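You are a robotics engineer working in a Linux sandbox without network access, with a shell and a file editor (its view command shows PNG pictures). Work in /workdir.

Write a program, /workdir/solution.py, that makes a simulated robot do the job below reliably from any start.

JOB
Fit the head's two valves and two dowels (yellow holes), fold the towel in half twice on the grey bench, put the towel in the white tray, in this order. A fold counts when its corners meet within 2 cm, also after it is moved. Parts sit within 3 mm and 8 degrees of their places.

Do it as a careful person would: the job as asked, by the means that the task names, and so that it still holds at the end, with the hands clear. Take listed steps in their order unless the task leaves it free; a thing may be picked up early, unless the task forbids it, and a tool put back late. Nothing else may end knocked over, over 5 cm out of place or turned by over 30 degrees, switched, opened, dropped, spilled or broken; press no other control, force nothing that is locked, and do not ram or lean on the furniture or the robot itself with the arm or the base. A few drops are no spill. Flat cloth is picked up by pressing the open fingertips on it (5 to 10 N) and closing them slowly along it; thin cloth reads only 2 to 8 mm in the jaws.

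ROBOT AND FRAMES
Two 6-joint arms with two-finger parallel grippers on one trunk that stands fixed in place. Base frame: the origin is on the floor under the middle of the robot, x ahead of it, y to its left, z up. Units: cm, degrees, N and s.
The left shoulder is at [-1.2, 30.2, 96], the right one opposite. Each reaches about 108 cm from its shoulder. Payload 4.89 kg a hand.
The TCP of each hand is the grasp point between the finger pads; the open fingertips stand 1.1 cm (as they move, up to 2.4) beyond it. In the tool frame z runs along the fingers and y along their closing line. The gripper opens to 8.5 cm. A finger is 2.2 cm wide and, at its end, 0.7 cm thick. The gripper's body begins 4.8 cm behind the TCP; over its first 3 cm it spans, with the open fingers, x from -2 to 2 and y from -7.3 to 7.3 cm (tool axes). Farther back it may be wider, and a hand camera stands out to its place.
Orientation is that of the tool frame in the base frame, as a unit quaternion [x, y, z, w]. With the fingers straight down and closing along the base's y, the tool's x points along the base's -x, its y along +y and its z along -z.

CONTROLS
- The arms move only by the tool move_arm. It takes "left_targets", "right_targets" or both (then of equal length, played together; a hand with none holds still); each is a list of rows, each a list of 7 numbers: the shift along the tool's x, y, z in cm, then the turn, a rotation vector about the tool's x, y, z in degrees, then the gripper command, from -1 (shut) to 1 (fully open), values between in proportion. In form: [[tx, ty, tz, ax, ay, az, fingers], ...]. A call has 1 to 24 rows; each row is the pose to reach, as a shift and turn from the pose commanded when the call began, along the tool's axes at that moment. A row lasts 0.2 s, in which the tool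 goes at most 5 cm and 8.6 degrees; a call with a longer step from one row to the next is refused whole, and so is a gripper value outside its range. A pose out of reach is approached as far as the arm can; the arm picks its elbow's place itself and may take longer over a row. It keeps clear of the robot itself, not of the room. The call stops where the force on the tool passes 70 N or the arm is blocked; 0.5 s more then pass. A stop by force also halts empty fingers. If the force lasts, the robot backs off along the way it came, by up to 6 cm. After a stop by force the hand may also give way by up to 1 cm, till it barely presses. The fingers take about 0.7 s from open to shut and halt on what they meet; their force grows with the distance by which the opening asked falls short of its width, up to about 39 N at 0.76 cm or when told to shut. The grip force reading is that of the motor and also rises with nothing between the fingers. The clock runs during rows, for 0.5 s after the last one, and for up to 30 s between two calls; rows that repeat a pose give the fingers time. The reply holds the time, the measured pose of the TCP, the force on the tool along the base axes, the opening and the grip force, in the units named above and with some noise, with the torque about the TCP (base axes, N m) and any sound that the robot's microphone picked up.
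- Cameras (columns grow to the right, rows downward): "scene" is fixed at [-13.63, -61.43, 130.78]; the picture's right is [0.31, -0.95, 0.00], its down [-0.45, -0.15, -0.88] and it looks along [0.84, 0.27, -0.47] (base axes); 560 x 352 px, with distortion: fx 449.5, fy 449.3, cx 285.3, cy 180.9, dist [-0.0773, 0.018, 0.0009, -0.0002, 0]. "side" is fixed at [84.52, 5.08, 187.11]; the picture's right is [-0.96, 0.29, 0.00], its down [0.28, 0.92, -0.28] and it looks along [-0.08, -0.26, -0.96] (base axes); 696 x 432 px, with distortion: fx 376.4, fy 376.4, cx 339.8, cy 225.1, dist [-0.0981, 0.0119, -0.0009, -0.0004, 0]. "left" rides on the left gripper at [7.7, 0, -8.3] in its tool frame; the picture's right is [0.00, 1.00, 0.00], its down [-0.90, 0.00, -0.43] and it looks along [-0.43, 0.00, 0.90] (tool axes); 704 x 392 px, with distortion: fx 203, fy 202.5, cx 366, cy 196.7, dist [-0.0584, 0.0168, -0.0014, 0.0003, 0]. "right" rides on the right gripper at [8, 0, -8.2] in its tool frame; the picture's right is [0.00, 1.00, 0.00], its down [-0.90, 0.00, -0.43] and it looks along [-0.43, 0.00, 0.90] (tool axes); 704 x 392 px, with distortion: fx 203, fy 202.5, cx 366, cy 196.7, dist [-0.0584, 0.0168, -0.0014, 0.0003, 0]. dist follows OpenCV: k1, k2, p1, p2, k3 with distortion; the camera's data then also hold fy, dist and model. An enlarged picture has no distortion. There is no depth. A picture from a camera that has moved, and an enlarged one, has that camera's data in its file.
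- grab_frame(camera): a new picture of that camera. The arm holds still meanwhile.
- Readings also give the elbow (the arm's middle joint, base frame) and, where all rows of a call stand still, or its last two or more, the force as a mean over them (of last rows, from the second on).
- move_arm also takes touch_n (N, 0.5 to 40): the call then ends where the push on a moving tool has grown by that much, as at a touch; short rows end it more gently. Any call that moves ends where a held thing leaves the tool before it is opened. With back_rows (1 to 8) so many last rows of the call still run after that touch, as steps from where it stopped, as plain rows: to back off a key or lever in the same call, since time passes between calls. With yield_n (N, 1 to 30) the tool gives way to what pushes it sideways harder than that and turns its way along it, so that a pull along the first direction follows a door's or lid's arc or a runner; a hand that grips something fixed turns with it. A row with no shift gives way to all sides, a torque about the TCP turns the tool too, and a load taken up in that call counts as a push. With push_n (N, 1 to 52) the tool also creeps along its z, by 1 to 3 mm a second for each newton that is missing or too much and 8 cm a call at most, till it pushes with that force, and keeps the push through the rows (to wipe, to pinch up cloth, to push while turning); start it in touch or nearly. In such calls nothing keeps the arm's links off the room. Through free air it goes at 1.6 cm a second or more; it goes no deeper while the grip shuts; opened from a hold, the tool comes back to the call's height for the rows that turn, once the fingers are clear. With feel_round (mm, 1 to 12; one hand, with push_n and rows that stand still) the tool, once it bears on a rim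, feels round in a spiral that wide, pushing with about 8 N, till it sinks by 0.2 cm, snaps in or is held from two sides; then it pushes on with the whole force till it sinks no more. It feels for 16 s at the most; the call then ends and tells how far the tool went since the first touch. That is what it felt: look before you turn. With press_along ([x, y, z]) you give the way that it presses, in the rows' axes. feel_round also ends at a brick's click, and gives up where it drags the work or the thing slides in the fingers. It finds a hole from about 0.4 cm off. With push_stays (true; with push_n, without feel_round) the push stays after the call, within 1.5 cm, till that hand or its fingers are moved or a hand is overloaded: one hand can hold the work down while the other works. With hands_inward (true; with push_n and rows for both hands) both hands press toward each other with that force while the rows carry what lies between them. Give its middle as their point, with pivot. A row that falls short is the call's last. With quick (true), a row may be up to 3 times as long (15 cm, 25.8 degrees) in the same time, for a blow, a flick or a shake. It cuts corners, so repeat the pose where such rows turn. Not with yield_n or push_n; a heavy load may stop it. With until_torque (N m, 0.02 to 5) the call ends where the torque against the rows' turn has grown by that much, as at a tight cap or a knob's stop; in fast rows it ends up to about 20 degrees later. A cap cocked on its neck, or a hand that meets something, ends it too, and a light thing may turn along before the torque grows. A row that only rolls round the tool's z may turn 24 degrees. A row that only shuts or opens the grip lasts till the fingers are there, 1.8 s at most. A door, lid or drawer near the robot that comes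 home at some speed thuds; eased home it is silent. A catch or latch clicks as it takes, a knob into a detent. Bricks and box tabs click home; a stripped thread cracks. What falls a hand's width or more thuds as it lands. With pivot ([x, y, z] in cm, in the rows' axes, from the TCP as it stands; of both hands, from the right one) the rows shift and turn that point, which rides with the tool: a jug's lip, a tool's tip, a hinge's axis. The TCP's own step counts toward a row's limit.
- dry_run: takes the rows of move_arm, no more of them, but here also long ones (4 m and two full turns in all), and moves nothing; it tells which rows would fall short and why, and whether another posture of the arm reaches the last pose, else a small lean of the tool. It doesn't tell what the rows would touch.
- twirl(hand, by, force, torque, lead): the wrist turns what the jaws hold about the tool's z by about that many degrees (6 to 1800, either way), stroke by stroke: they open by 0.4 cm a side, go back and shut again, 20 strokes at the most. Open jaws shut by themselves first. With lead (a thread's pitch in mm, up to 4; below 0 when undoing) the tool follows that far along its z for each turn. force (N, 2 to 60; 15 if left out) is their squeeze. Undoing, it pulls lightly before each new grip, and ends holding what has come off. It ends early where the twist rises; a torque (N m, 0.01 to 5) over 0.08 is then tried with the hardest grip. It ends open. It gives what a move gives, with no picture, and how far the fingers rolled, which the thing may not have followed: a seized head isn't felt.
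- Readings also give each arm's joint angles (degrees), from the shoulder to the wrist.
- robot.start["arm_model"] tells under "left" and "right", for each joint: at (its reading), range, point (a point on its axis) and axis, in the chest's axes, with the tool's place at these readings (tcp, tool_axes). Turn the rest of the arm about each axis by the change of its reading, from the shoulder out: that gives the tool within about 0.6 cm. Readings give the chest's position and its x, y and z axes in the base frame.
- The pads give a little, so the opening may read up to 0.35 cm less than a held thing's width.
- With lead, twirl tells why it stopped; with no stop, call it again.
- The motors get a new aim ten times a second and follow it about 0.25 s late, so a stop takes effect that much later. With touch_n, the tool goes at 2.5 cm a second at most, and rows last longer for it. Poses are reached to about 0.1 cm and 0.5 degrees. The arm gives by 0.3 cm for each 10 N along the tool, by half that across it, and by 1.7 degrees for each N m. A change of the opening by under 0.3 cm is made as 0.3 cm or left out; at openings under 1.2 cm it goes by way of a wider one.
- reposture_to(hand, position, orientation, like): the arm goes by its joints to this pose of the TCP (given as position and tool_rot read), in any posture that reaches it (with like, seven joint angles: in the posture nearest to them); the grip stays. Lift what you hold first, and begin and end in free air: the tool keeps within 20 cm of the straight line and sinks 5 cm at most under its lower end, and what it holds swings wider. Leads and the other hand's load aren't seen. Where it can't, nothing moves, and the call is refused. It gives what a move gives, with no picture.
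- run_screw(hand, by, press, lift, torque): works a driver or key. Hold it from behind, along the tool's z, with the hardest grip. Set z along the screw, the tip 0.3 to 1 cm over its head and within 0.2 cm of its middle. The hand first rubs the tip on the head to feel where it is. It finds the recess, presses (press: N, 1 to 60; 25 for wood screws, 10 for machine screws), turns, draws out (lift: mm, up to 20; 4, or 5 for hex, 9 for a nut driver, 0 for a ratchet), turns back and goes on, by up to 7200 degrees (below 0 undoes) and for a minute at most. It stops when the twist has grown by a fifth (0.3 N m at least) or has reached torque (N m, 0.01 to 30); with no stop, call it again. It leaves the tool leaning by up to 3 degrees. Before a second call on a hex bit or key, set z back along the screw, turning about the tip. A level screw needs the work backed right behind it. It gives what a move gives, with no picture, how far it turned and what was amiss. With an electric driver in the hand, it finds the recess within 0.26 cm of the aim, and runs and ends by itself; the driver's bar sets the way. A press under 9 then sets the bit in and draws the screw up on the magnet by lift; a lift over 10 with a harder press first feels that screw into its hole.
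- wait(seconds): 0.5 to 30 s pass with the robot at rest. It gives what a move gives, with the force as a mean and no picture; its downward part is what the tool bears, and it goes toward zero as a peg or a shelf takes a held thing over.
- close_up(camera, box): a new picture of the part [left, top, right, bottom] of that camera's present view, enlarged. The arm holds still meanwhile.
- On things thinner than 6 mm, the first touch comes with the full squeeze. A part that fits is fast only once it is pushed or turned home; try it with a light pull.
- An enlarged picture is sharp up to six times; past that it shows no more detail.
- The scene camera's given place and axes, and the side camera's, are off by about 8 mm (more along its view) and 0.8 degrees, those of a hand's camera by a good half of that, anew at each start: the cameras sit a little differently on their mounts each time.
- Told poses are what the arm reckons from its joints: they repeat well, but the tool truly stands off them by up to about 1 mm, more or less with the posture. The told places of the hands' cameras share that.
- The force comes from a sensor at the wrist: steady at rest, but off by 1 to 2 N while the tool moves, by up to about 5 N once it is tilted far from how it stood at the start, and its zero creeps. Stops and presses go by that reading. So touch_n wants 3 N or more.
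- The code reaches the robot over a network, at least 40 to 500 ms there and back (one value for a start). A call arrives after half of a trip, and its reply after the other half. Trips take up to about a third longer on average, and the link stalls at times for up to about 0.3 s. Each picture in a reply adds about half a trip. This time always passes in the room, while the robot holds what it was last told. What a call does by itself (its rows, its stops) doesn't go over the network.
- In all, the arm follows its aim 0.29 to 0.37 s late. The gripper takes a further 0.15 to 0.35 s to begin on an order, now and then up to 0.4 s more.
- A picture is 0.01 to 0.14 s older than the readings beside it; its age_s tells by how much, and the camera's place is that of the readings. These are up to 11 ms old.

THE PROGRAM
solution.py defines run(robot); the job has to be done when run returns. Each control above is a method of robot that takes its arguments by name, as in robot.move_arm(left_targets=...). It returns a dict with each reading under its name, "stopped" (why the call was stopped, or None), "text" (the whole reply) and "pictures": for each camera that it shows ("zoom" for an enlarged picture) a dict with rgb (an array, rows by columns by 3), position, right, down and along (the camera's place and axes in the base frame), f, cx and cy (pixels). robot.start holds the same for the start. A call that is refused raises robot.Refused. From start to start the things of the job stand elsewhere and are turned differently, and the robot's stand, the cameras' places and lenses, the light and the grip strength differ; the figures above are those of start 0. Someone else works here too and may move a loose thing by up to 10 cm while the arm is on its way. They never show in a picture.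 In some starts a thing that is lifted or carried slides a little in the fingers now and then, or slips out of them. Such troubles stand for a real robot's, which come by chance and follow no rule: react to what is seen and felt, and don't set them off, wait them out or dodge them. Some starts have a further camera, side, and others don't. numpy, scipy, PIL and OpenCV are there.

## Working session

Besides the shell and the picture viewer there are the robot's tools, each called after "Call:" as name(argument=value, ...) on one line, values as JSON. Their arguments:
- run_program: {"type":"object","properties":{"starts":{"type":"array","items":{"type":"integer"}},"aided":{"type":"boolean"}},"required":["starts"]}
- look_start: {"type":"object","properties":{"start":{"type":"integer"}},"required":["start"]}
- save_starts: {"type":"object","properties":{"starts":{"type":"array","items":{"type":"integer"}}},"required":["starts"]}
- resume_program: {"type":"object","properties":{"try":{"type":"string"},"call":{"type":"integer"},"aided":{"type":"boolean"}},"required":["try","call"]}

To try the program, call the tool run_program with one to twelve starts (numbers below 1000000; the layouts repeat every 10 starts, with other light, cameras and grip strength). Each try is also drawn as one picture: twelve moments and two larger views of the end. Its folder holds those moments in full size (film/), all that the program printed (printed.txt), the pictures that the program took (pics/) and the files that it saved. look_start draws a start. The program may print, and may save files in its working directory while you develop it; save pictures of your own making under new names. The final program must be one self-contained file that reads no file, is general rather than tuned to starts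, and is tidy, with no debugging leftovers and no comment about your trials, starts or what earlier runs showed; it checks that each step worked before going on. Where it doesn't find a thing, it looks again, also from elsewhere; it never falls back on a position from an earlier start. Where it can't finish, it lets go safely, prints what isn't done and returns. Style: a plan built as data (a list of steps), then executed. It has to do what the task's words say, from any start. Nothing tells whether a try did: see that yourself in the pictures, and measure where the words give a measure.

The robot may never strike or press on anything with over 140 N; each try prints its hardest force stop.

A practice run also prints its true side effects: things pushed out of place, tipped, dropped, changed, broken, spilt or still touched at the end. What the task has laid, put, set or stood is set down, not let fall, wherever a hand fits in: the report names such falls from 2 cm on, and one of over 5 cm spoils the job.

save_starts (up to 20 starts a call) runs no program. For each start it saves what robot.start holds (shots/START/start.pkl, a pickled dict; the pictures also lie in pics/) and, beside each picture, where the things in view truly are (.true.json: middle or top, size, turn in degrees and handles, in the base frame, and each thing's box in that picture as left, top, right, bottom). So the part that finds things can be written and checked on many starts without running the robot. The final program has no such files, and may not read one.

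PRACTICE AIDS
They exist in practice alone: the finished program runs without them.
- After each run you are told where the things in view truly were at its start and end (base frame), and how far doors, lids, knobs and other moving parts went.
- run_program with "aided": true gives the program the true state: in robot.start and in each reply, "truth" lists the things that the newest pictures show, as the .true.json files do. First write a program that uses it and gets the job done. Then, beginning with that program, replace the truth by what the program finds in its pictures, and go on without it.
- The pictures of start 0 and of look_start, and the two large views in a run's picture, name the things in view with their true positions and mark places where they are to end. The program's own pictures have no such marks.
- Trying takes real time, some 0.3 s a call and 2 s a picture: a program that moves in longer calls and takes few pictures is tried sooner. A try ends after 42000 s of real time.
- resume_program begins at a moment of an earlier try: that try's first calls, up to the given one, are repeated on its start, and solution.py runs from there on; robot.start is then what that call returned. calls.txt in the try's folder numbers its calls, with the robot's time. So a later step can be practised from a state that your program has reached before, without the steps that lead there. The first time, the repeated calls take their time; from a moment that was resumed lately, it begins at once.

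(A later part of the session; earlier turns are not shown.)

```bash
cd /workdir && wc -l src/*.py && ls dev && ls runs | tail -8
```

```text
   114 src/10_geometry.py
   135 src/20_arm.py
    74 src/30_view.py
   215 src/40_rig.py
   124 src/50_head.py
    79 src/52_boxes.py
   148 src/54_parts.py
   129 src/56_scene.py
   332 src/60_fitting.py
   109 src/70_cloth.py
   217 src/80_folding.py
   336 src/84_towel.py
    61 src/90_plan.py
  2073 total
base0.py
cal0.py
cal015.pkl
cal028.pkl
common.py
crop.py
d23.py
dbg.py
e1.py
e10.py
e11.py
e12.py
e13.py
e14.py
e15.py
e16.py
e17.py
e18.py
e19.py
e2.py
e20.py
e21.py
e22.py
e23.py
e24.py
e25.py
e26.py
e27.py
e28.py
e29.py
e3.py
e30.py
e31.py
e32.py
e33.py
e34.py
e35.py
e36.py
e4.py
e5.py
e6.py
e7.py
e8.py
e9.py
ed.py
lg.sh
lib.py
model0.py
mont.py
parts.pkl
pk.py
res.sh
room0.py
show.py
sum.sh
truths.py
049_start2
049_start4
050_start4
051_start4
052_start24
052_start26
052_start33
052_start38
```

```bash
cd /workdir && cat src/00*.py src/10_geometry.py src/20_arm.py src/30_view.py
```

```text
"""Fits two valves and two dowels into a cylinder head, folds a towel twice and lays it in a tray.

Units are cm, degrees and N. A pose is [x, y, z, lean_x, lean_y, yaw]: the place of the shut
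fingertips, how far the fingers point from straight down toward +x and +y, and their roll.
"""
import functools
import itertools
from collections import namedtuple

import cv2
import numpy as np
from scipy import ndimage
from scipy.optimize import least_squares, minimize
from scipy.spatial.transform import Rotation

# ---------------------------------------------------------------- geometry

LEFT, RIGHT = "left", "right"
UP = np.array([0.0, 0.0, 1.0])
FINGERS_DOWN = np.diag([-1.0, 1.0, -1.0])
TIP = 2.4
FULL_OPENING = 8.53


class Setback(Exception):
    """A step did not work out."""


class Undone(Setback):
    """What the step before has done no longer holds."""


def unit(v):
    v = np.asarray(v, float)
    return v / max(np.linalg.norm(v), 1e-9)


def length(v):
    return float(np.linalg.norm(v))


def cross(a, b):
    return np.array([a[1] * b[2] - a[2] * b[1], a[2] * b[0] - a[0] * b[2], a[0] * b[1] - a[1] * b[0]])


def wrap(angle):
    return (angle + 180.0) % 360.0 - 180.0


def bearing(v):
    return float(np.degrees(np.arctan2(v[1], v[0])))


def heading(angle):
    return np.array([np.cos(np.radians(angle)), np.sin(np.radians(angle)), 0.0])


def turn(rotation_vector):
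    return cv2.Rodrigues(np.radians(np.asarray(rotation_vector, float)))[0]


def turn_of(matrix):
    return Rotation.from_matrix(matrix).as_rotvec(degrees=True)


def angle_between(a, b):
    return float(np.degrees(np.arctan2(length(cross(a, b)), np.dot(a, b))))


def at_height(points, z):
    points = np.asarray(points, float)[..., :2]
    return np.concatenate([points, np.full(points.shape[:-1] + (1,), float(z))], axis=-1)


def make_pose(place, lean=(0.0, 0.0), yaw=0.0):
    return np.array([*place, *lean[:2], yaw], float)


def shifted(pose, shift):
    return np.r_[pose[:3] + shift, pose[3:]]


def axes_of(pose):
    return turn([pose[4], -pose[3], 0.0]) @ turn([0.0, 0.0, pose[5]]) @ FINGERS_DOWN


def pose_from(place, axes):
    along = axes[:, 2]
    lean = unit(along[:2]) * np.degrees(np.arctan2(length(along[:2]), -along[2]))
    upright = turn([-lean[1], lean[0], 0.0]) @ axes
    return make_pose(place, lean, bearing(-upright[:, 0]))


def between(start, end, step, angle):
    """The poses after start up to end, at most step cm and angle degrees apart."""
    change = end - start
    count = max(length(change[:3]) / step, 1.1 * length(change[3:]) / angle, 1.0)
    return np.linspace(start, end, int(np.ceil(count)) + 1)[1:]


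def climb(score, start, steps, rounds=200):
    """The values near start at which the score is highest, and that score."""
    start, steps = np.asarray(start, float), np.asarray(steps, float)
    simplex = np.vstack([np.zeros(len(start)), np.eye(len(start))])
    fit = minimize(lambda v: -score(start + v * steps), simplex[0], method="Nelder-Mead",
                   options={"initial_simplex": simplex, "xatol": 0.03, "fatol": np.inf, "maxfev": rounds})
    return start + fit.x * steps, -fit.fun


def tip_retreat(opening):
    """How far the fingertips stand behind their shut place at this opening."""
    return 5.7 - np.sqrt(5.7 ** 2 - (opening / 2 - 0.6) ** 2)


# ---------------------------------------------------------------- arms and clearance

class Box:
    """An upright box that the arms keep clear of."""

    def __init__(self, middle, size, yaw=0.0):
        self.middle, self.half = np.asarray(middle, float), np.asarray(size, float) / 2
        self.yaw, self.axes = yaw, turn([0.0, 0.0, yaw])

    @classmethod
    def spanning(cls, low, high):
        return cls(np.add(low, high) / 2, np.subtract(high, low))

    def corners(self, margin=0.0):
        signs = np.array(list(itertools.product((-1, 1), repeat=3)))
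        return self.middle + (signs * (self.half + margin)) @ self.axes.T

    def edges(self, eye):
        """For each edge of the top, points on it and its direction."""
        corners = self.corners()[[1, 3, 7, 5]]
        return [(np.linspace(a, b, 22)[2:-2], unit(b - a)) for a, b in zip(corners, np.roll(corners, -1, axis=0))]

    def distance(self, points):
        beyond = np.abs((points - self.middle) @ self.axes) - self.half
        return np.linalg.norm(np.maximum(beyond, 0), axis=-1) + np.minimum(beyond.max(axis=-1), 0)


class Tray(Box):
    """A box that is open at the top."""

    WALL, FLOOR = 0.6, 0.4

    def distance(self, points):
        hollow = Box(self.middle + (50 + self.FLOOR) * UP, 2 * (self.half + [-self.WALL, -self.WALL, 50]), self.yaw)
        return np.maximum(super().distance(points), -hollow.distance(points))


@functools.cache
def hand_spheres(opening):
    """Spheres (x, y, z, radius) that cover the hand, in tool axes from the shut fingertips."""
    end, gap = -tip_retreat(opening), opening / 2
    spheres = [(0, 0, z, 4.6) for z in (-14, -17, -20, -23)] + [(0, 0, -28, 5.8)]
    spheres += [(-4.2, 0, -11.8, 2.6), (-4.2, 0, -13.8, 2.6), (8.2, 0.7, -12.4, 2.8), (8.2, -0.7, -12.4, 2.8)]
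    for side in (-1, 1):
        spheres += [(x, side * (gap + 0.35), end - 0.35, 0.4) for x in (-0.75, 0, 0.75)]
        spheres += [(x, side * (gap + 0.65), end - z, 0.7) for x in (-0.5, 0.5) for z in (1.4, 2.4, 3.4)]
        spheres += [(x * width, side * (gap + y), end - z, 0.7) for x in (-1, 0, 1)
                    for width, y, z in ((1.4, 0.75, 4.45), (0.7, 1.6, 4.7), (0.85, 2.5, 5.1))]
        joint = np.array([0, side * (gap + 2.1), end - 6.5, 1.75])
        knuckle = np.array([0, side * (5.4 + 0.1 * opening), -9.3 - 0.2 * opening, 1.9])
        spheres += [*np.linspace(joint, knuckle, 4), (0, side * 1.5, -9.5, 2.7)]
    return np.array(spheres, float)


class Arm:
    """Kinematics of one arm in its elbow-up, wrist-down posture."""

    def __init__(self, model, chest):
        points, axes = np.array(model["point"]), np.array(model["axis"])
        self.base = points[0] + chest
        self.offset = (points[5] - points[0]) @ axes[1]
        self.forearm_offset = (points[4] - points[0]) @ axes[1]
        self.upper = length(cross(points[3] - points[1], axes[1]))
        self.fore = length(points[4] - points[3])
        self.wrist = abs((points[6] - points[5]) @ axes[5])
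        self.hand = abs((np.array(model["tcp"]) - points[5]) @ axes[6]) + TIP
        self.load = np.zeros((0, 4))

    def solve(self, pose):
        """Spheres that cover the arm's links, the roll of the last joint and the arm's bearing."""
        axes = axes_of(pose)
        centre = pose[:3] - self.hand * axes[:, 2] - self.base
        radius = length(centre[:2])
        if radius < 25:
            return None
        aim = bearing(centre) - np.degrees(np.arcsin(self.offset / radius))
        out, side = heading(aim), heading(aim + 90)
        link = cross(side, axes[:, 2])
        if length(link) < 0.35:
            return None
        link = unit(link)
        wrist = centre + self.wrist * link - self.offset * side
        span = length(wrist)
        if not 25 < span < self.upper + self.fore - 1.0:
            return None
        along = (self.upper ** 2 - self.fore ** 2 + span ** 2) / (2 * span)
        elbow = along * wrist / span + np.sqrt(self.upper ** 2 - along ** 2) * cross(wrist / span, side)
        pitch = (np.arctan2((wrist - elbow) @ -UP, (wrist - elbow) @ out) + np.arctan2(link @ -UP, link @ -out))
        if link @ out > 0.5 or np.degrees(pitch) > 179:
            return None
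        inward = np.sign(self.offset) * side
        spheres = [(*(p + self.forearm_offset * side), 5.0) for p in np.linspace(elbow, wrist, 8)]
        spheres += [(*(wrist - 0.5 * inward), 5.1), (*(wrist + 7 * inward), 5.0), (*elbow, 8.0)]
        spheres += [(*(centre + k * link), 5.3) for k in (5.0, self.wrist + 1.5)]
        spheres = np.array(spheres) + [*self.base, 0.0]
        roll = np.degrees(np.arctan2(link @ axes[:, 1], link @ axes[:, 0]))
        return spheres, roll, aim

    def unwound(self, pose):
        """The same pose, with the yaw that lies within the last joint's range."""
        solved = self.solve(pose)
        if solved is None:
            return pose
        near = solved[1] + solved[2]
        return np.r_[pose[:5], near + wrap(pose[5] - near)]

    def spheres(self, pose, opening):
        """Spheres that cover the hand, its load and the arm, or None where the pose is out of reach."""
        solved = self.solve(pose)
        if solved is None or abs(solved[1]) > 168 or abs(pose[5] - solved[1] - solved[2]) > 120:
            return None
        hand = np.vstack([hand_spheres(round(opening, 1)), self.load])
        hand[:, :3] = pose[:3] + hand[:, :3] @ axes_of(pose).T
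        return np.vstack([hand, solved[0]])

    def clearance(self, pose, opening, obstacles):
        """The least room to spare, of which parts far from the fingertips need more."""
        spheres = self.spheres(pose, opening)
        if spheres is None:
            return -100.0
        radii = spheres[:, 3] + np.minimum(0.025 * np.linalg.norm(spheres[:, :3] - pose[:3], axis=1), 0.6)
        return min(float((thing.distance(spheres[:, :3]) - radii).min()) for thing in obstacles)


class Spheres:
    """An obstacle that is made up of spheres."""

    def __init__(self, spheres):
        self.spheres = np.asarray(spheres, float)

    def distance(self, points):
        apart = np.linalg.norm(points[..., None, :] - self.spheres[:, :3], axis=-1)
        return (apart - self.spheres[:, 3]).min(axis=-1)


# ---------------------------------------------------------------- pictures

class View:
    """A picture with its camera; mount is the camera's shift and turn from its told place."""

    def __init__(self, picture, mount=np.zeros(6), hidden=()):
        self.picture, self.hidden = picture, hidden
        self.rgb = np.asarray(picture["rgb"])
        left, _, right = np.linalg.svd(np.array([picture[k] for k in ("right", "down", "along")]).T)
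        self.place = np.asarray(picture["position"]) + left @ right @ mount[:3]
        self.axes = left @ right @ turn(mount[3:])
        self.focal = np.array([picture["f"], picture.get("fy") or picture["f"]])
        self.centre = np.array([picture["cx"], picture["cy"]])
        self.dist = np.zeros(5) if picture.get("dist") is None else np.asarray(picture["dist"], float)

    def project(self, points):
        local = (np.asarray(points, float) - self.place) @ self.axes
        depth = np.maximum(local[..., 2], 1e-3)
        x, y = np.clip(local[..., 0] / depth, -9, 9), np.clip(local[..., 1] / depth, -9, 9)
        k1, k2, p1, p2, k3 = self.dist
        r2 = x * x + y * y
        radial = 1 + r2 * (k1 + r2 * (k2 + r2 * k3))
        bent = [x * radial + 2 * p1 * x * y + p2 * (r2 + 2 * x * x),
                y * radial + p1 * (r2 + 2 * y * y) + 2 * p2 * x * y]
        return np.stack(bent, axis=-1) * self.focal + self.centre

    def rays(self, pixels):
        plain = (np.asarray(pixels, float).reshape(-1, 1, 2) - self.centre) / self.focal
        plain = cv2.undistortPoints(plain, np.eye(3), self.dist)[:, 0]
        return at_height(plain, 1.0) @ self.axes.T

    def on_level(self, pixels, z):
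        rays = self.rays(pixels)
        return self.place + rays * ((z - self.place[2]) / rays[:, 2:])

    def sample(self, image, points):
        """The image's values where the points show; zero outside of it."""
        pixels = self.project(points).astype(np.float32)
        grid = pixels.reshape(-1, pixels.shape[-2], 2)
        values = cv2.remap(image, grid[..., 0], grid[..., 1], cv2.INTER_LINEAR)
        return values.reshape(pixels.shape[:-1] + image.shape[2:])

    def smooth(self, sigma):
        return cv2.GaussianBlur(self.rgb.astype(np.float32), (0, 0), sigma)

    def open_part(self):
        """An image that is 1 where the robot is not in the way."""
        mask = np.ones(self.rgb.shape[:2], np.float32)
        for corners in self.hidden:
            if ((corners - self.place) @ self.axes[:, 2]).min() > 0.3:
                pixels = np.clip(self.project(corners), -5000, 5000).astype(np.int32)
                cv2.fillConvexPoly(mask, cv2.convexHull(pixels), 0.0)
        return mask


class Chart:
    """A level grid of places, rows along x and columns along y, with scale cells per cm."""

    def __init__(self, low, high, scale):
        self.low, self.scale = np.asarray(low[:2], float), scale
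        xs, ys = (np.arange(low[k], high[k], 1 / scale) for k in (0, 1))
        self.places = np.stack(np.meshgrid(xs, ys, indexing="ij"), axis=-1)

    def draw(self, view, image, z):
        return view.sample(image, at_height(self.places, z))

    def place(self, cells):
        """The places of cells that are given as (column, row)."""
        return self.low + np.asarray(cells, float)[..., ::-1] / self.scale

    def cell(self, places):
        return ((np.asarray(places, float)[..., :2] - self.low) * self.scale)[..., ::-1]

cat: 'src/00*.py': No such file or directory
```

```bash
cd /workdir && cat src/40_rig.py src/50_head.py
```

```text
# ---------------------------------------------------------------- the robot

def finger_outlines(opening):
    """Corner sets, in tool axes from the shut fingertips, of what a hand's camera sees of it."""
    end, gap = -tip_retreat(opening), opening / 2
    parts = [list(itertools.product((-2.2, 2.2), (-4.2, 4.2), (-7.0, -9.5)))]
    for side in (-1, 1):
        pad = [(gap - 0.15, end + 0.2), (gap + 0.9, end + 0.2), (gap + 1.5, end - 0.6),
               (gap + 1.6, end - 4.2), (gap - 0.15, end - 4.2)]
        links = [(gap - 0.2, end - 3.7), (gap + 3.3, end - 4.2), (7.3, -9.0), (0.8, -9.0)]
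        parts.append([(x, side * y, z) for x in (-1.3, 1.3) for y, z in pad])
        parts.append([(x, side * y, z) for x in (-2.1, 2.1) for y, z in links])
    return [np.array(part, float) for part in parts]


class Rig:
    """The robot's controls in terms of poses in the base frame."""

    def __init__(self, robot):
        self.robot, self.state = robot, robot.start
        chest = np.array(robot.start["chest position"], float)
        self.arms = {hand: Arm(robot.start["arm_model"][hand], chest) for hand in (LEFT, RIGHT)}
        self.asked = {hand: self.opening(hand) for hand in self.arms}
        self.mounts = {hand: np.zeros(6) for hand in self.arms}
        self.obstacles = {}

    def call(self, control, **arguments):
        reply = getattr(self.robot, control)(**arguments)
        if "left_position" in reply and "right_position" in reply:
            self.state = reply
        return reply

    def tool(self, hand):
        axes = Rotation.from_quat(self.state[hand + "_tool_rot"]).as_matrix()
        return np.array(self.state[hand + "_position"], float), axes

    def pose(self, hand):
        tcp, axes = self.tool(hand)
        return self.arms[hand].unwound(pose_from(tcp + TIP * axes[:, 2], axes))

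    def opening(self, hand):
        return float(self.state[hand + "_opening"])

    def force(self, hand):
        return np.array(self.state[hand + "_contact_force"], float)

    def row(self, hand, pose, opening):
        tcp, axes = self.tool(hand)
        goal = axes_of(pose)
        shift = axes.T @ (pose[:3] - TIP * goal[:, 2] - tcp)
        fingers = np.clip(2 * opening / FULL_OPENING - 1, -1, 1)
        return [round(float(v), 4) for v in (*shift, *turn_of(axes.T @ goal), fingers)]

    def play(self, paths, openings=None, **options):
        """Runs through one pose a row, for one hand or both. Tells why it stopped early, or None."""
        count = len(next(iter(paths.values())))
        calls = -(-count // 22)
        for part in np.array_split(np.arange(count), calls):
            targets = {}
            for hand, path in paths.items():
                widths = (openings or {}).get(hand, [self.asked[hand]] * count)
                targets[hand + "_targets"] = [self.row(hand, path[k], widths[k]) for k in part]
                self.asked[hand] = widths[part[-1]]
            reply = self.call("move_arm", **targets, **options)
            stopped = reply["stopped"] or next((key for key in reply if "out of reach" in key), None)
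            if stopped:
                return stopped
        return None

    def move(self, hand, *poses, step=4.0, angle=8.0, opening=None, **options):
        """Goes straight from pose to pose."""
        if opening is not None:
            self.asked[hand] = opening
        stations = [self.pose(hand)] + [self.arms[hand].unwound(pose) for pose in poses]
        path = np.vstack([between(a, b, step, angle) for a, b in zip(stations, stations[1:])])
        return self.play({hand: path}, **options)

    def move_both(self, goals, step=3.0, angle=8.0, **options):
        """Takes the hands through their lists of poses in step with each other."""
        paths = {hand: [self.pose(hand)] for hand in goals}
        for poses in zip(*goals.values()):
            ends = {hand: self.arms[hand].unwound(pose) for hand, pose in zip(goals, poses)}
            count = max(len(between(paths[hand][-1], ends[hand], step, angle)) for hand in goals)
            for hand, path in paths.items():
                path.extend(np.linspace(path[-1], ends[hand], count + 1)[1:])
        return self.play({hand: path[1:] for hand, path in paths.items()}, **options)

    def shift(self, hand, by, **options):
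        return self.move(hand, shifted(self.pose(hand), np.asarray(by, float)), **options)

    def grip(self, hand, opening, rows=1, **options):
        """Sets the opening in so many even steps and tells what it then reads."""
        widths = [*np.linspace(self.opening(hand), opening, rows + 1)[1:], opening]
        self.play({hand: [self.pose(hand)] * len(widths)}, {hand: widths}, **options)
        return self.opening(hand)

    def stand(self, hand, rows, **options):
        return self.play({hand: [self.pose(hand)] * rows}, **options)

    def surroundings(self, hand, without=()):
        """All that this hand and its arm keep clear of, the other arm included."""
        things = [thing for name, thing in self.obstacles.items() if name not in without]
        other = LEFT if hand == RIGHT else RIGHT
        spheres = self.arms[other].spheres(self.pose(other), self.opening(other))
        if spheres is not None and other not in without:
            things.append(Spheres(spheres + [0, 0, 0, 0.5]))
        return things

    def clearance(self, hand, pose, opening, without=()):
        arm = self.arms[hand]
        return arm.clearance(arm.unwound(pose), opening, self.surroundings(hand, without))

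    def route(self, hand, goal, opening):
        """The shortest of some simple ways to the goal that keeps clear of everything."""
        arm, things = self.arms[hand], self.surroundings(hand)
        start, goal = self.pose(hand), arm.unwound(goal)
        margins = [min(arm.clearance(pose, opening, things) - 0.2, 2.0) for pose in (start, goal)]
        if margins[1] < -0.2:
            raise Setback(f"the {hand} hand has no room at {np.round(goal[:3])}")

        def is_clear(a, b):
            for pose in between(a, b, 2.0, 6.0):
                needed = min(2.0, *(margin + 0.1 * length(pose[:2] - end[:2])
                                    for margin, end in zip(margins, (start, goal))))
                if arm.clearance(pose, opening, things) < needed:
                    return False
            return True

        def withdrawn(pose, rise, inward=0.0, leaning=1.0):
            hub = np.array([62.0, arm.base[1] if hand == RIGHT else 5.0, pose[2]])
            return make_pose(pose[:3] + rise * UP + inward * (hub - pose[:3]), leaning * pose[3:5], pose[5])

        ways = [[goal]]
        for manner in itertools.product((0, 5, 12, 22), (0.0, 0.25, 0.6, 1.0), (1.0, 0.0)):
            first, last = withdrawn(start, *manner), withdrawn(goal, *manner)
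            ways += [[first, goal], [last, goal], [(first + last) / 2, goal], [first, last, goal]]
            ways.append([withdrawn(start, manner[0]), first, last, withdrawn(goal, manner[0]), goal])
        ways.sort(key=lambda way: sum(length(b[:3] - a[:3]) + 1 for a, b in zip([start] + way, way)))
        for way in ways:
            if all(is_clear(a, b) for a, b in zip([start] + way, way)):
                return way
        raise Setback(f"the {hand} hand has no clear way to {np.round(goal[:3])}")

    def travel(self, hand, goal, opening=None, **options):
        """Goes to a pose through free air."""
        widest = max(self.opening(hand), opening or 0.0)
        stopped = self.move(hand, *self.route(hand, goal, widest), opening=opening, **options)
        if stopped or length(self.pose(hand)[:3] - goal[:3]) > 1.0:
            raise Setback(f"the {hand} hand did not arrive ({stopped or 'out of reach'})")

    def view(self, camera, picture):
        hidden = []
        cube = np.array(list(itertools.product((-0.85, 0.85), repeat=3)))
        for hand, arm in self.arms.items():
            pose, opening = self.pose(hand), self.opening(hand)
            spheres = arm.spheres(pose, opening)
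            if hand == camera:
                hidden += [pose[:3] + part @ axes_of(pose).T for part in finger_outlines(opening)]
            elif spheres is not None:
                hidden += [sphere[:3] + sphere[3] * cube for sphere in spheres]
        return View(picture, self.mounts.get(camera, np.zeros(6)), hidden)

    def look(self, camera):
        return self.view(camera, self.call("grab_frame", camera=camera)["pictures"][camera])

    def lens(self, hand, pose):
        """The view, without a new picture, that a hand's camera has at a pose."""
        start, picture = self.robot.start, dict(self.robot.start["pictures"][hand])
        axes = axes_of(pose)
        change = axes @ Rotation.from_quat(start[hand + "_tool_rot"]).as_matrix().T
        offset = np.subtract(picture["position"], start[hand + "_position"])
        picture.update({k: change @ picture[k] for k in ("right", "down", "along")})
        picture["position"] = pose[:3] - TIP * axes[:, 2] + change @ offset
        return View(picture, self.mounts[hand])

    def zoom(self, hand, place, radius):
        """An enlarged picture of what lies within the radius of a place."""
        lens = self.lens(hand, self.pose(hand))
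        pixels = lens.project(place + radius * np.vstack([lens.axes.T, -lens.axes.T]))
        size = np.array(lens.rgb.shape[1::-1])
        low = np.clip(pixels.min(axis=0), 0, size - 40)
        high = np.clip(pixels.max(axis=0), low + 40, size)
        reply = self.call("close_up", camera=hand, box=[int(v) for v in (*low, *high)])
        return self.view(hand, reply["pictures"]["zoom"])

    def facing(self, hand, place, distance, lean, yaw, off_axis=(0.0, 0.0)):
        """The pose at which a hand's camera has the place at this distance and off its axis."""
        lens = self.lens(hand, make_pose((0, 0, 0), lean, yaw))
        return make_pose(place - lens.place - distance * lens.axes @ unit([*off_axis, 1.0]), lean, yaw)

    def inspect(self, hand, points, distance, wish, unlike=(), rise=0.25):
        """An enlarged picture of the points, from where they are in sight along about the wished way."""
        place = points.mean(axis=0)
        choices = []
        for lean_x, lean_y, yaw in itertools.product(range(-15, 46, 10), range(-35, 36, 10), range(-120, 121, 30)):
            pose = self.facing(hand, place, distance, (lean_x, lean_y), yaw, (0.0, -rise))
            eye = self.lens(hand, pose).place
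            way = unit(place - eye)
            sight = points[:, None] - np.arange(1.5, 13, 0.8)[:, None] * way
            hidden = np.any([thing.distance(sight) < 0.1 for thing in self.obstacles.values()
                             if isinstance(thing, Box)], axis=(0, 2)).mean()
            alike = sum(max(0.0, 0.5 - length(way - unit(place - view.place))) for view in unlike)
            effort = 0.002 * length(pose[3:] - self.pose(hand)[3:])
            choices.append((length(way - unit(wish)) + 2 * hidden + 2 * alike + effort, pose))
        self.travel(hand, self.first_free(hand, choices, self.opening(hand), 1.2))
        return self.zoom(hand, place, np.linalg.norm(points - place, axis=1).max() + 1.5)

    def first_free(self, hand, choices, opening, room):
        """Of pairs of cost and pose, the cheapest pose that has this much room."""
        for _, pose in sorted(choices, key=lambda choice: choice[0]):
            if self.clearance(hand, pose, opening) > room:
                return pose
        raise Setback(f"the {hand} hand has no room")


# ---------------------------------------------------------------- finding the head

BENCH = 73.0
DECK = BENCH + 10.03
RING_RADIUS, RING_SPACING = 0.815, 9.08


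def circle(centre, radius, count=48):
    """Points on level circles, one row of them for each radius."""
    return centre + np.multiply.outer(radius, np.array([heading(a) for a in np.arange(count) * 360 / count]))


def fit_circle(points):
    """The centre, radius and scatter of points on a level circle."""
    flat = points[:, :2]
    *centre, rest = np.linalg.lstsq(np.c_[2 * flat, np.ones(len(flat))], (flat ** 2).sum(axis=1), rcond=None)[0]
    radii = np.linalg.norm(flat - centre, axis=1)
    return np.array([*centre, points[0, 2]]), radii.mean(), radii.std()


def outlines(mask, least=1):
    found = cv2.findContours(mask.astype(np.uint8), cv2.RETR_EXTERNAL, cv2.CHAIN_APPROX_NONE)[0]
    return sorted((line[:, 0] for line in found if len(line) >= least), key=cv2.contourArea, reverse=True)


def yellowness(view):
    """How yellow each pixel is, and whether it is as yellow as the rings round the dowel holes."""
    image = view.smooth(0.8)
    yellow = np.minimum(image[..., 0], 1.15 * image[..., 1]) - image[..., 2]
    return yellow, (yellow > 0.36 * image.max(axis=2)) & (yellow > 14)


def yellow_rings(view):
    """The centre and the outer edge's pixels of each yellow ring that shows whole."""
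    yellow, mask = yellowness(view)
    rings = []
    for line in outlines(mask, 16):
        hull = cv2.convexHull(line)[:, 0]
        if len(hull) < 6:
            continue
        centre, radius, scatter = fit_circle(view.on_level(hull, DECK))
        if abs(radius - RING_RADIUS) > 0.17 or scatter > 0.06:
            continue
        radii = np.linspace(radius - 0.15, radius + 0.2, 36)
        values = view.sample(yellow, circle(centre, radii))
        values = values - values[-4:].mean(axis=0)
        inside = np.clip(values / np.maximum(values[:4].mean(axis=0), 1), 0, 1).sum(axis=0)
        edge = centre + circle(np.zeros(3), 1.0) * (radii[0] + 0.01 * (inside - 0.5))[:, None]
        rings.append((centre, view.project(edge)))
    return rings


def ring_pair(rings, slack):
    pairs = [pair for pair in itertools.combinations(rings, 2)
             if abs(length(pair[0][0] - pair[1][0]) - RING_SPACING) < slack]
    return pairs[0] if pairs else None


def fit_rings(views, holes):
    """The places of the two dowel holes and the camera's mount with which the views agree best."""
    seen = [(view.picture, k, edge) for view in views for centre, edge in yellow_rings(view)
            for k, hole in enumerate(holes) if length(centre - hole) < 3.5]
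    if min(sum(k == hole for _, k, _ in seen) for hole in (0, 1)) < 4:
        raise Setback("the yellow holes do not show")

    def misfit(values):
        errors = [np.linalg.norm(View(picture, values[4:]).on_level(edge, DECK)[:, :2] - values[2 * k:2 * k + 2], axis=1)
                  - RING_RADIUS for picture, k, edge in seen]
        return np.concatenate([*errors, 0.05 * values[4:], [20 * (length(values[:2] - values[2:4]) - RING_SPACING)]])

    fit = least_squares(misfit, np.r_[holes[0][:2], holes[1][:2], np.zeros(6)], loss="soft_l1", f_scale=0.03)
    note("calibrated", None, len(seen), fit.x, np.percentile(np.abs(fit.fun), [50, 95]) * 10)
    if np.percentile(np.abs(fit.fun), 95) > 0.2:
        raise Setback("the views of the yellow holes disagree")
    return at_height(fit.x[:4].reshape(2, 2), DECK), fit.x[4:]


class Head:
    """The cylinder head. Its measures are given in the frame of its two yellow holes."""

    BORES = {"big guide": (1.055, -0.985, -4.0), "small guide": (-1.305, 0.905, -4.0),
             "first hole": (-RING_SPACING / 2, 0.0, 0.0), "second hole": (RING_SPACING / 2, 0.0, 0.0)}
    BOLT_HOLES = ((0.25, -5.0, 0.0), (-0.9, 4.9, 0.0))

    def __init__(self, holes):
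        self.holes, self.middle = holes, holes.mean(axis=0)
        self.yaw = bearing(holes[1] - holes[0])

    @classmethod
    def seen_in(cls, views, holes):
        """Of the two ways round that the head may lie, the one whose bolt holes are dark."""
        def contrast(head):
            values = [view.sample(view.smooth(1.0)[..., 1], circle(head.place(hole), [0.3, 0.8]))
                      for view in views for hole in cls.BOLT_HOLES]
            return np.mean([np.log((outer + 10) / (inner + 10)) * (inner > 0) * (outer > 0) for inner, outer in values])

        return max((cls(holes), cls(holes[::-1])), key=contrast)

    def followed(self, view):
        """The head as the view shows it near its known place, or None if it is not there."""
        blur = 0.09 * view.focal[0] / length(self.middle - view.place)
        yellow = cv2.GaussianBlur(yellowness(view)[1].astype(np.float32), (0, 0), blur)

        def moved(values):
            return self.middle + [*values[:2], 0.0] + (self.holes - self.middle) @ turn(10 * values[2] * UP).T

        def overlap(values):
            rings = [view.sample(yellow, circle(hole, RING_RADIUS + np.array([-0.09, 0.09]))) for hole in moved(values)]
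            return np.mean([inner - outer for inner, outer in rings]) - 0.1 * length(values)

        values, score = climb(overlap, np.zeros(3), np.full(3, 0.1))
        return Head(moved(values)) if score > 0.17 else None

    def place(self, local):
        return self.middle + turn(self.yaw * UP) @ local

    def mouth(self, bore):
        return self.place(self.BORES[bore])

    def boxes(self):
        return {"head": Box(self.place((-0.25, 0.6, -5.0)), (17.8, 17.5, 10.0), self.yaw - 125.2),
                "pipe": Box(self.place((7.6, -6.8, -6.0)), (3.4, 4.4, 8.0), self.yaw - 125.2)}
```

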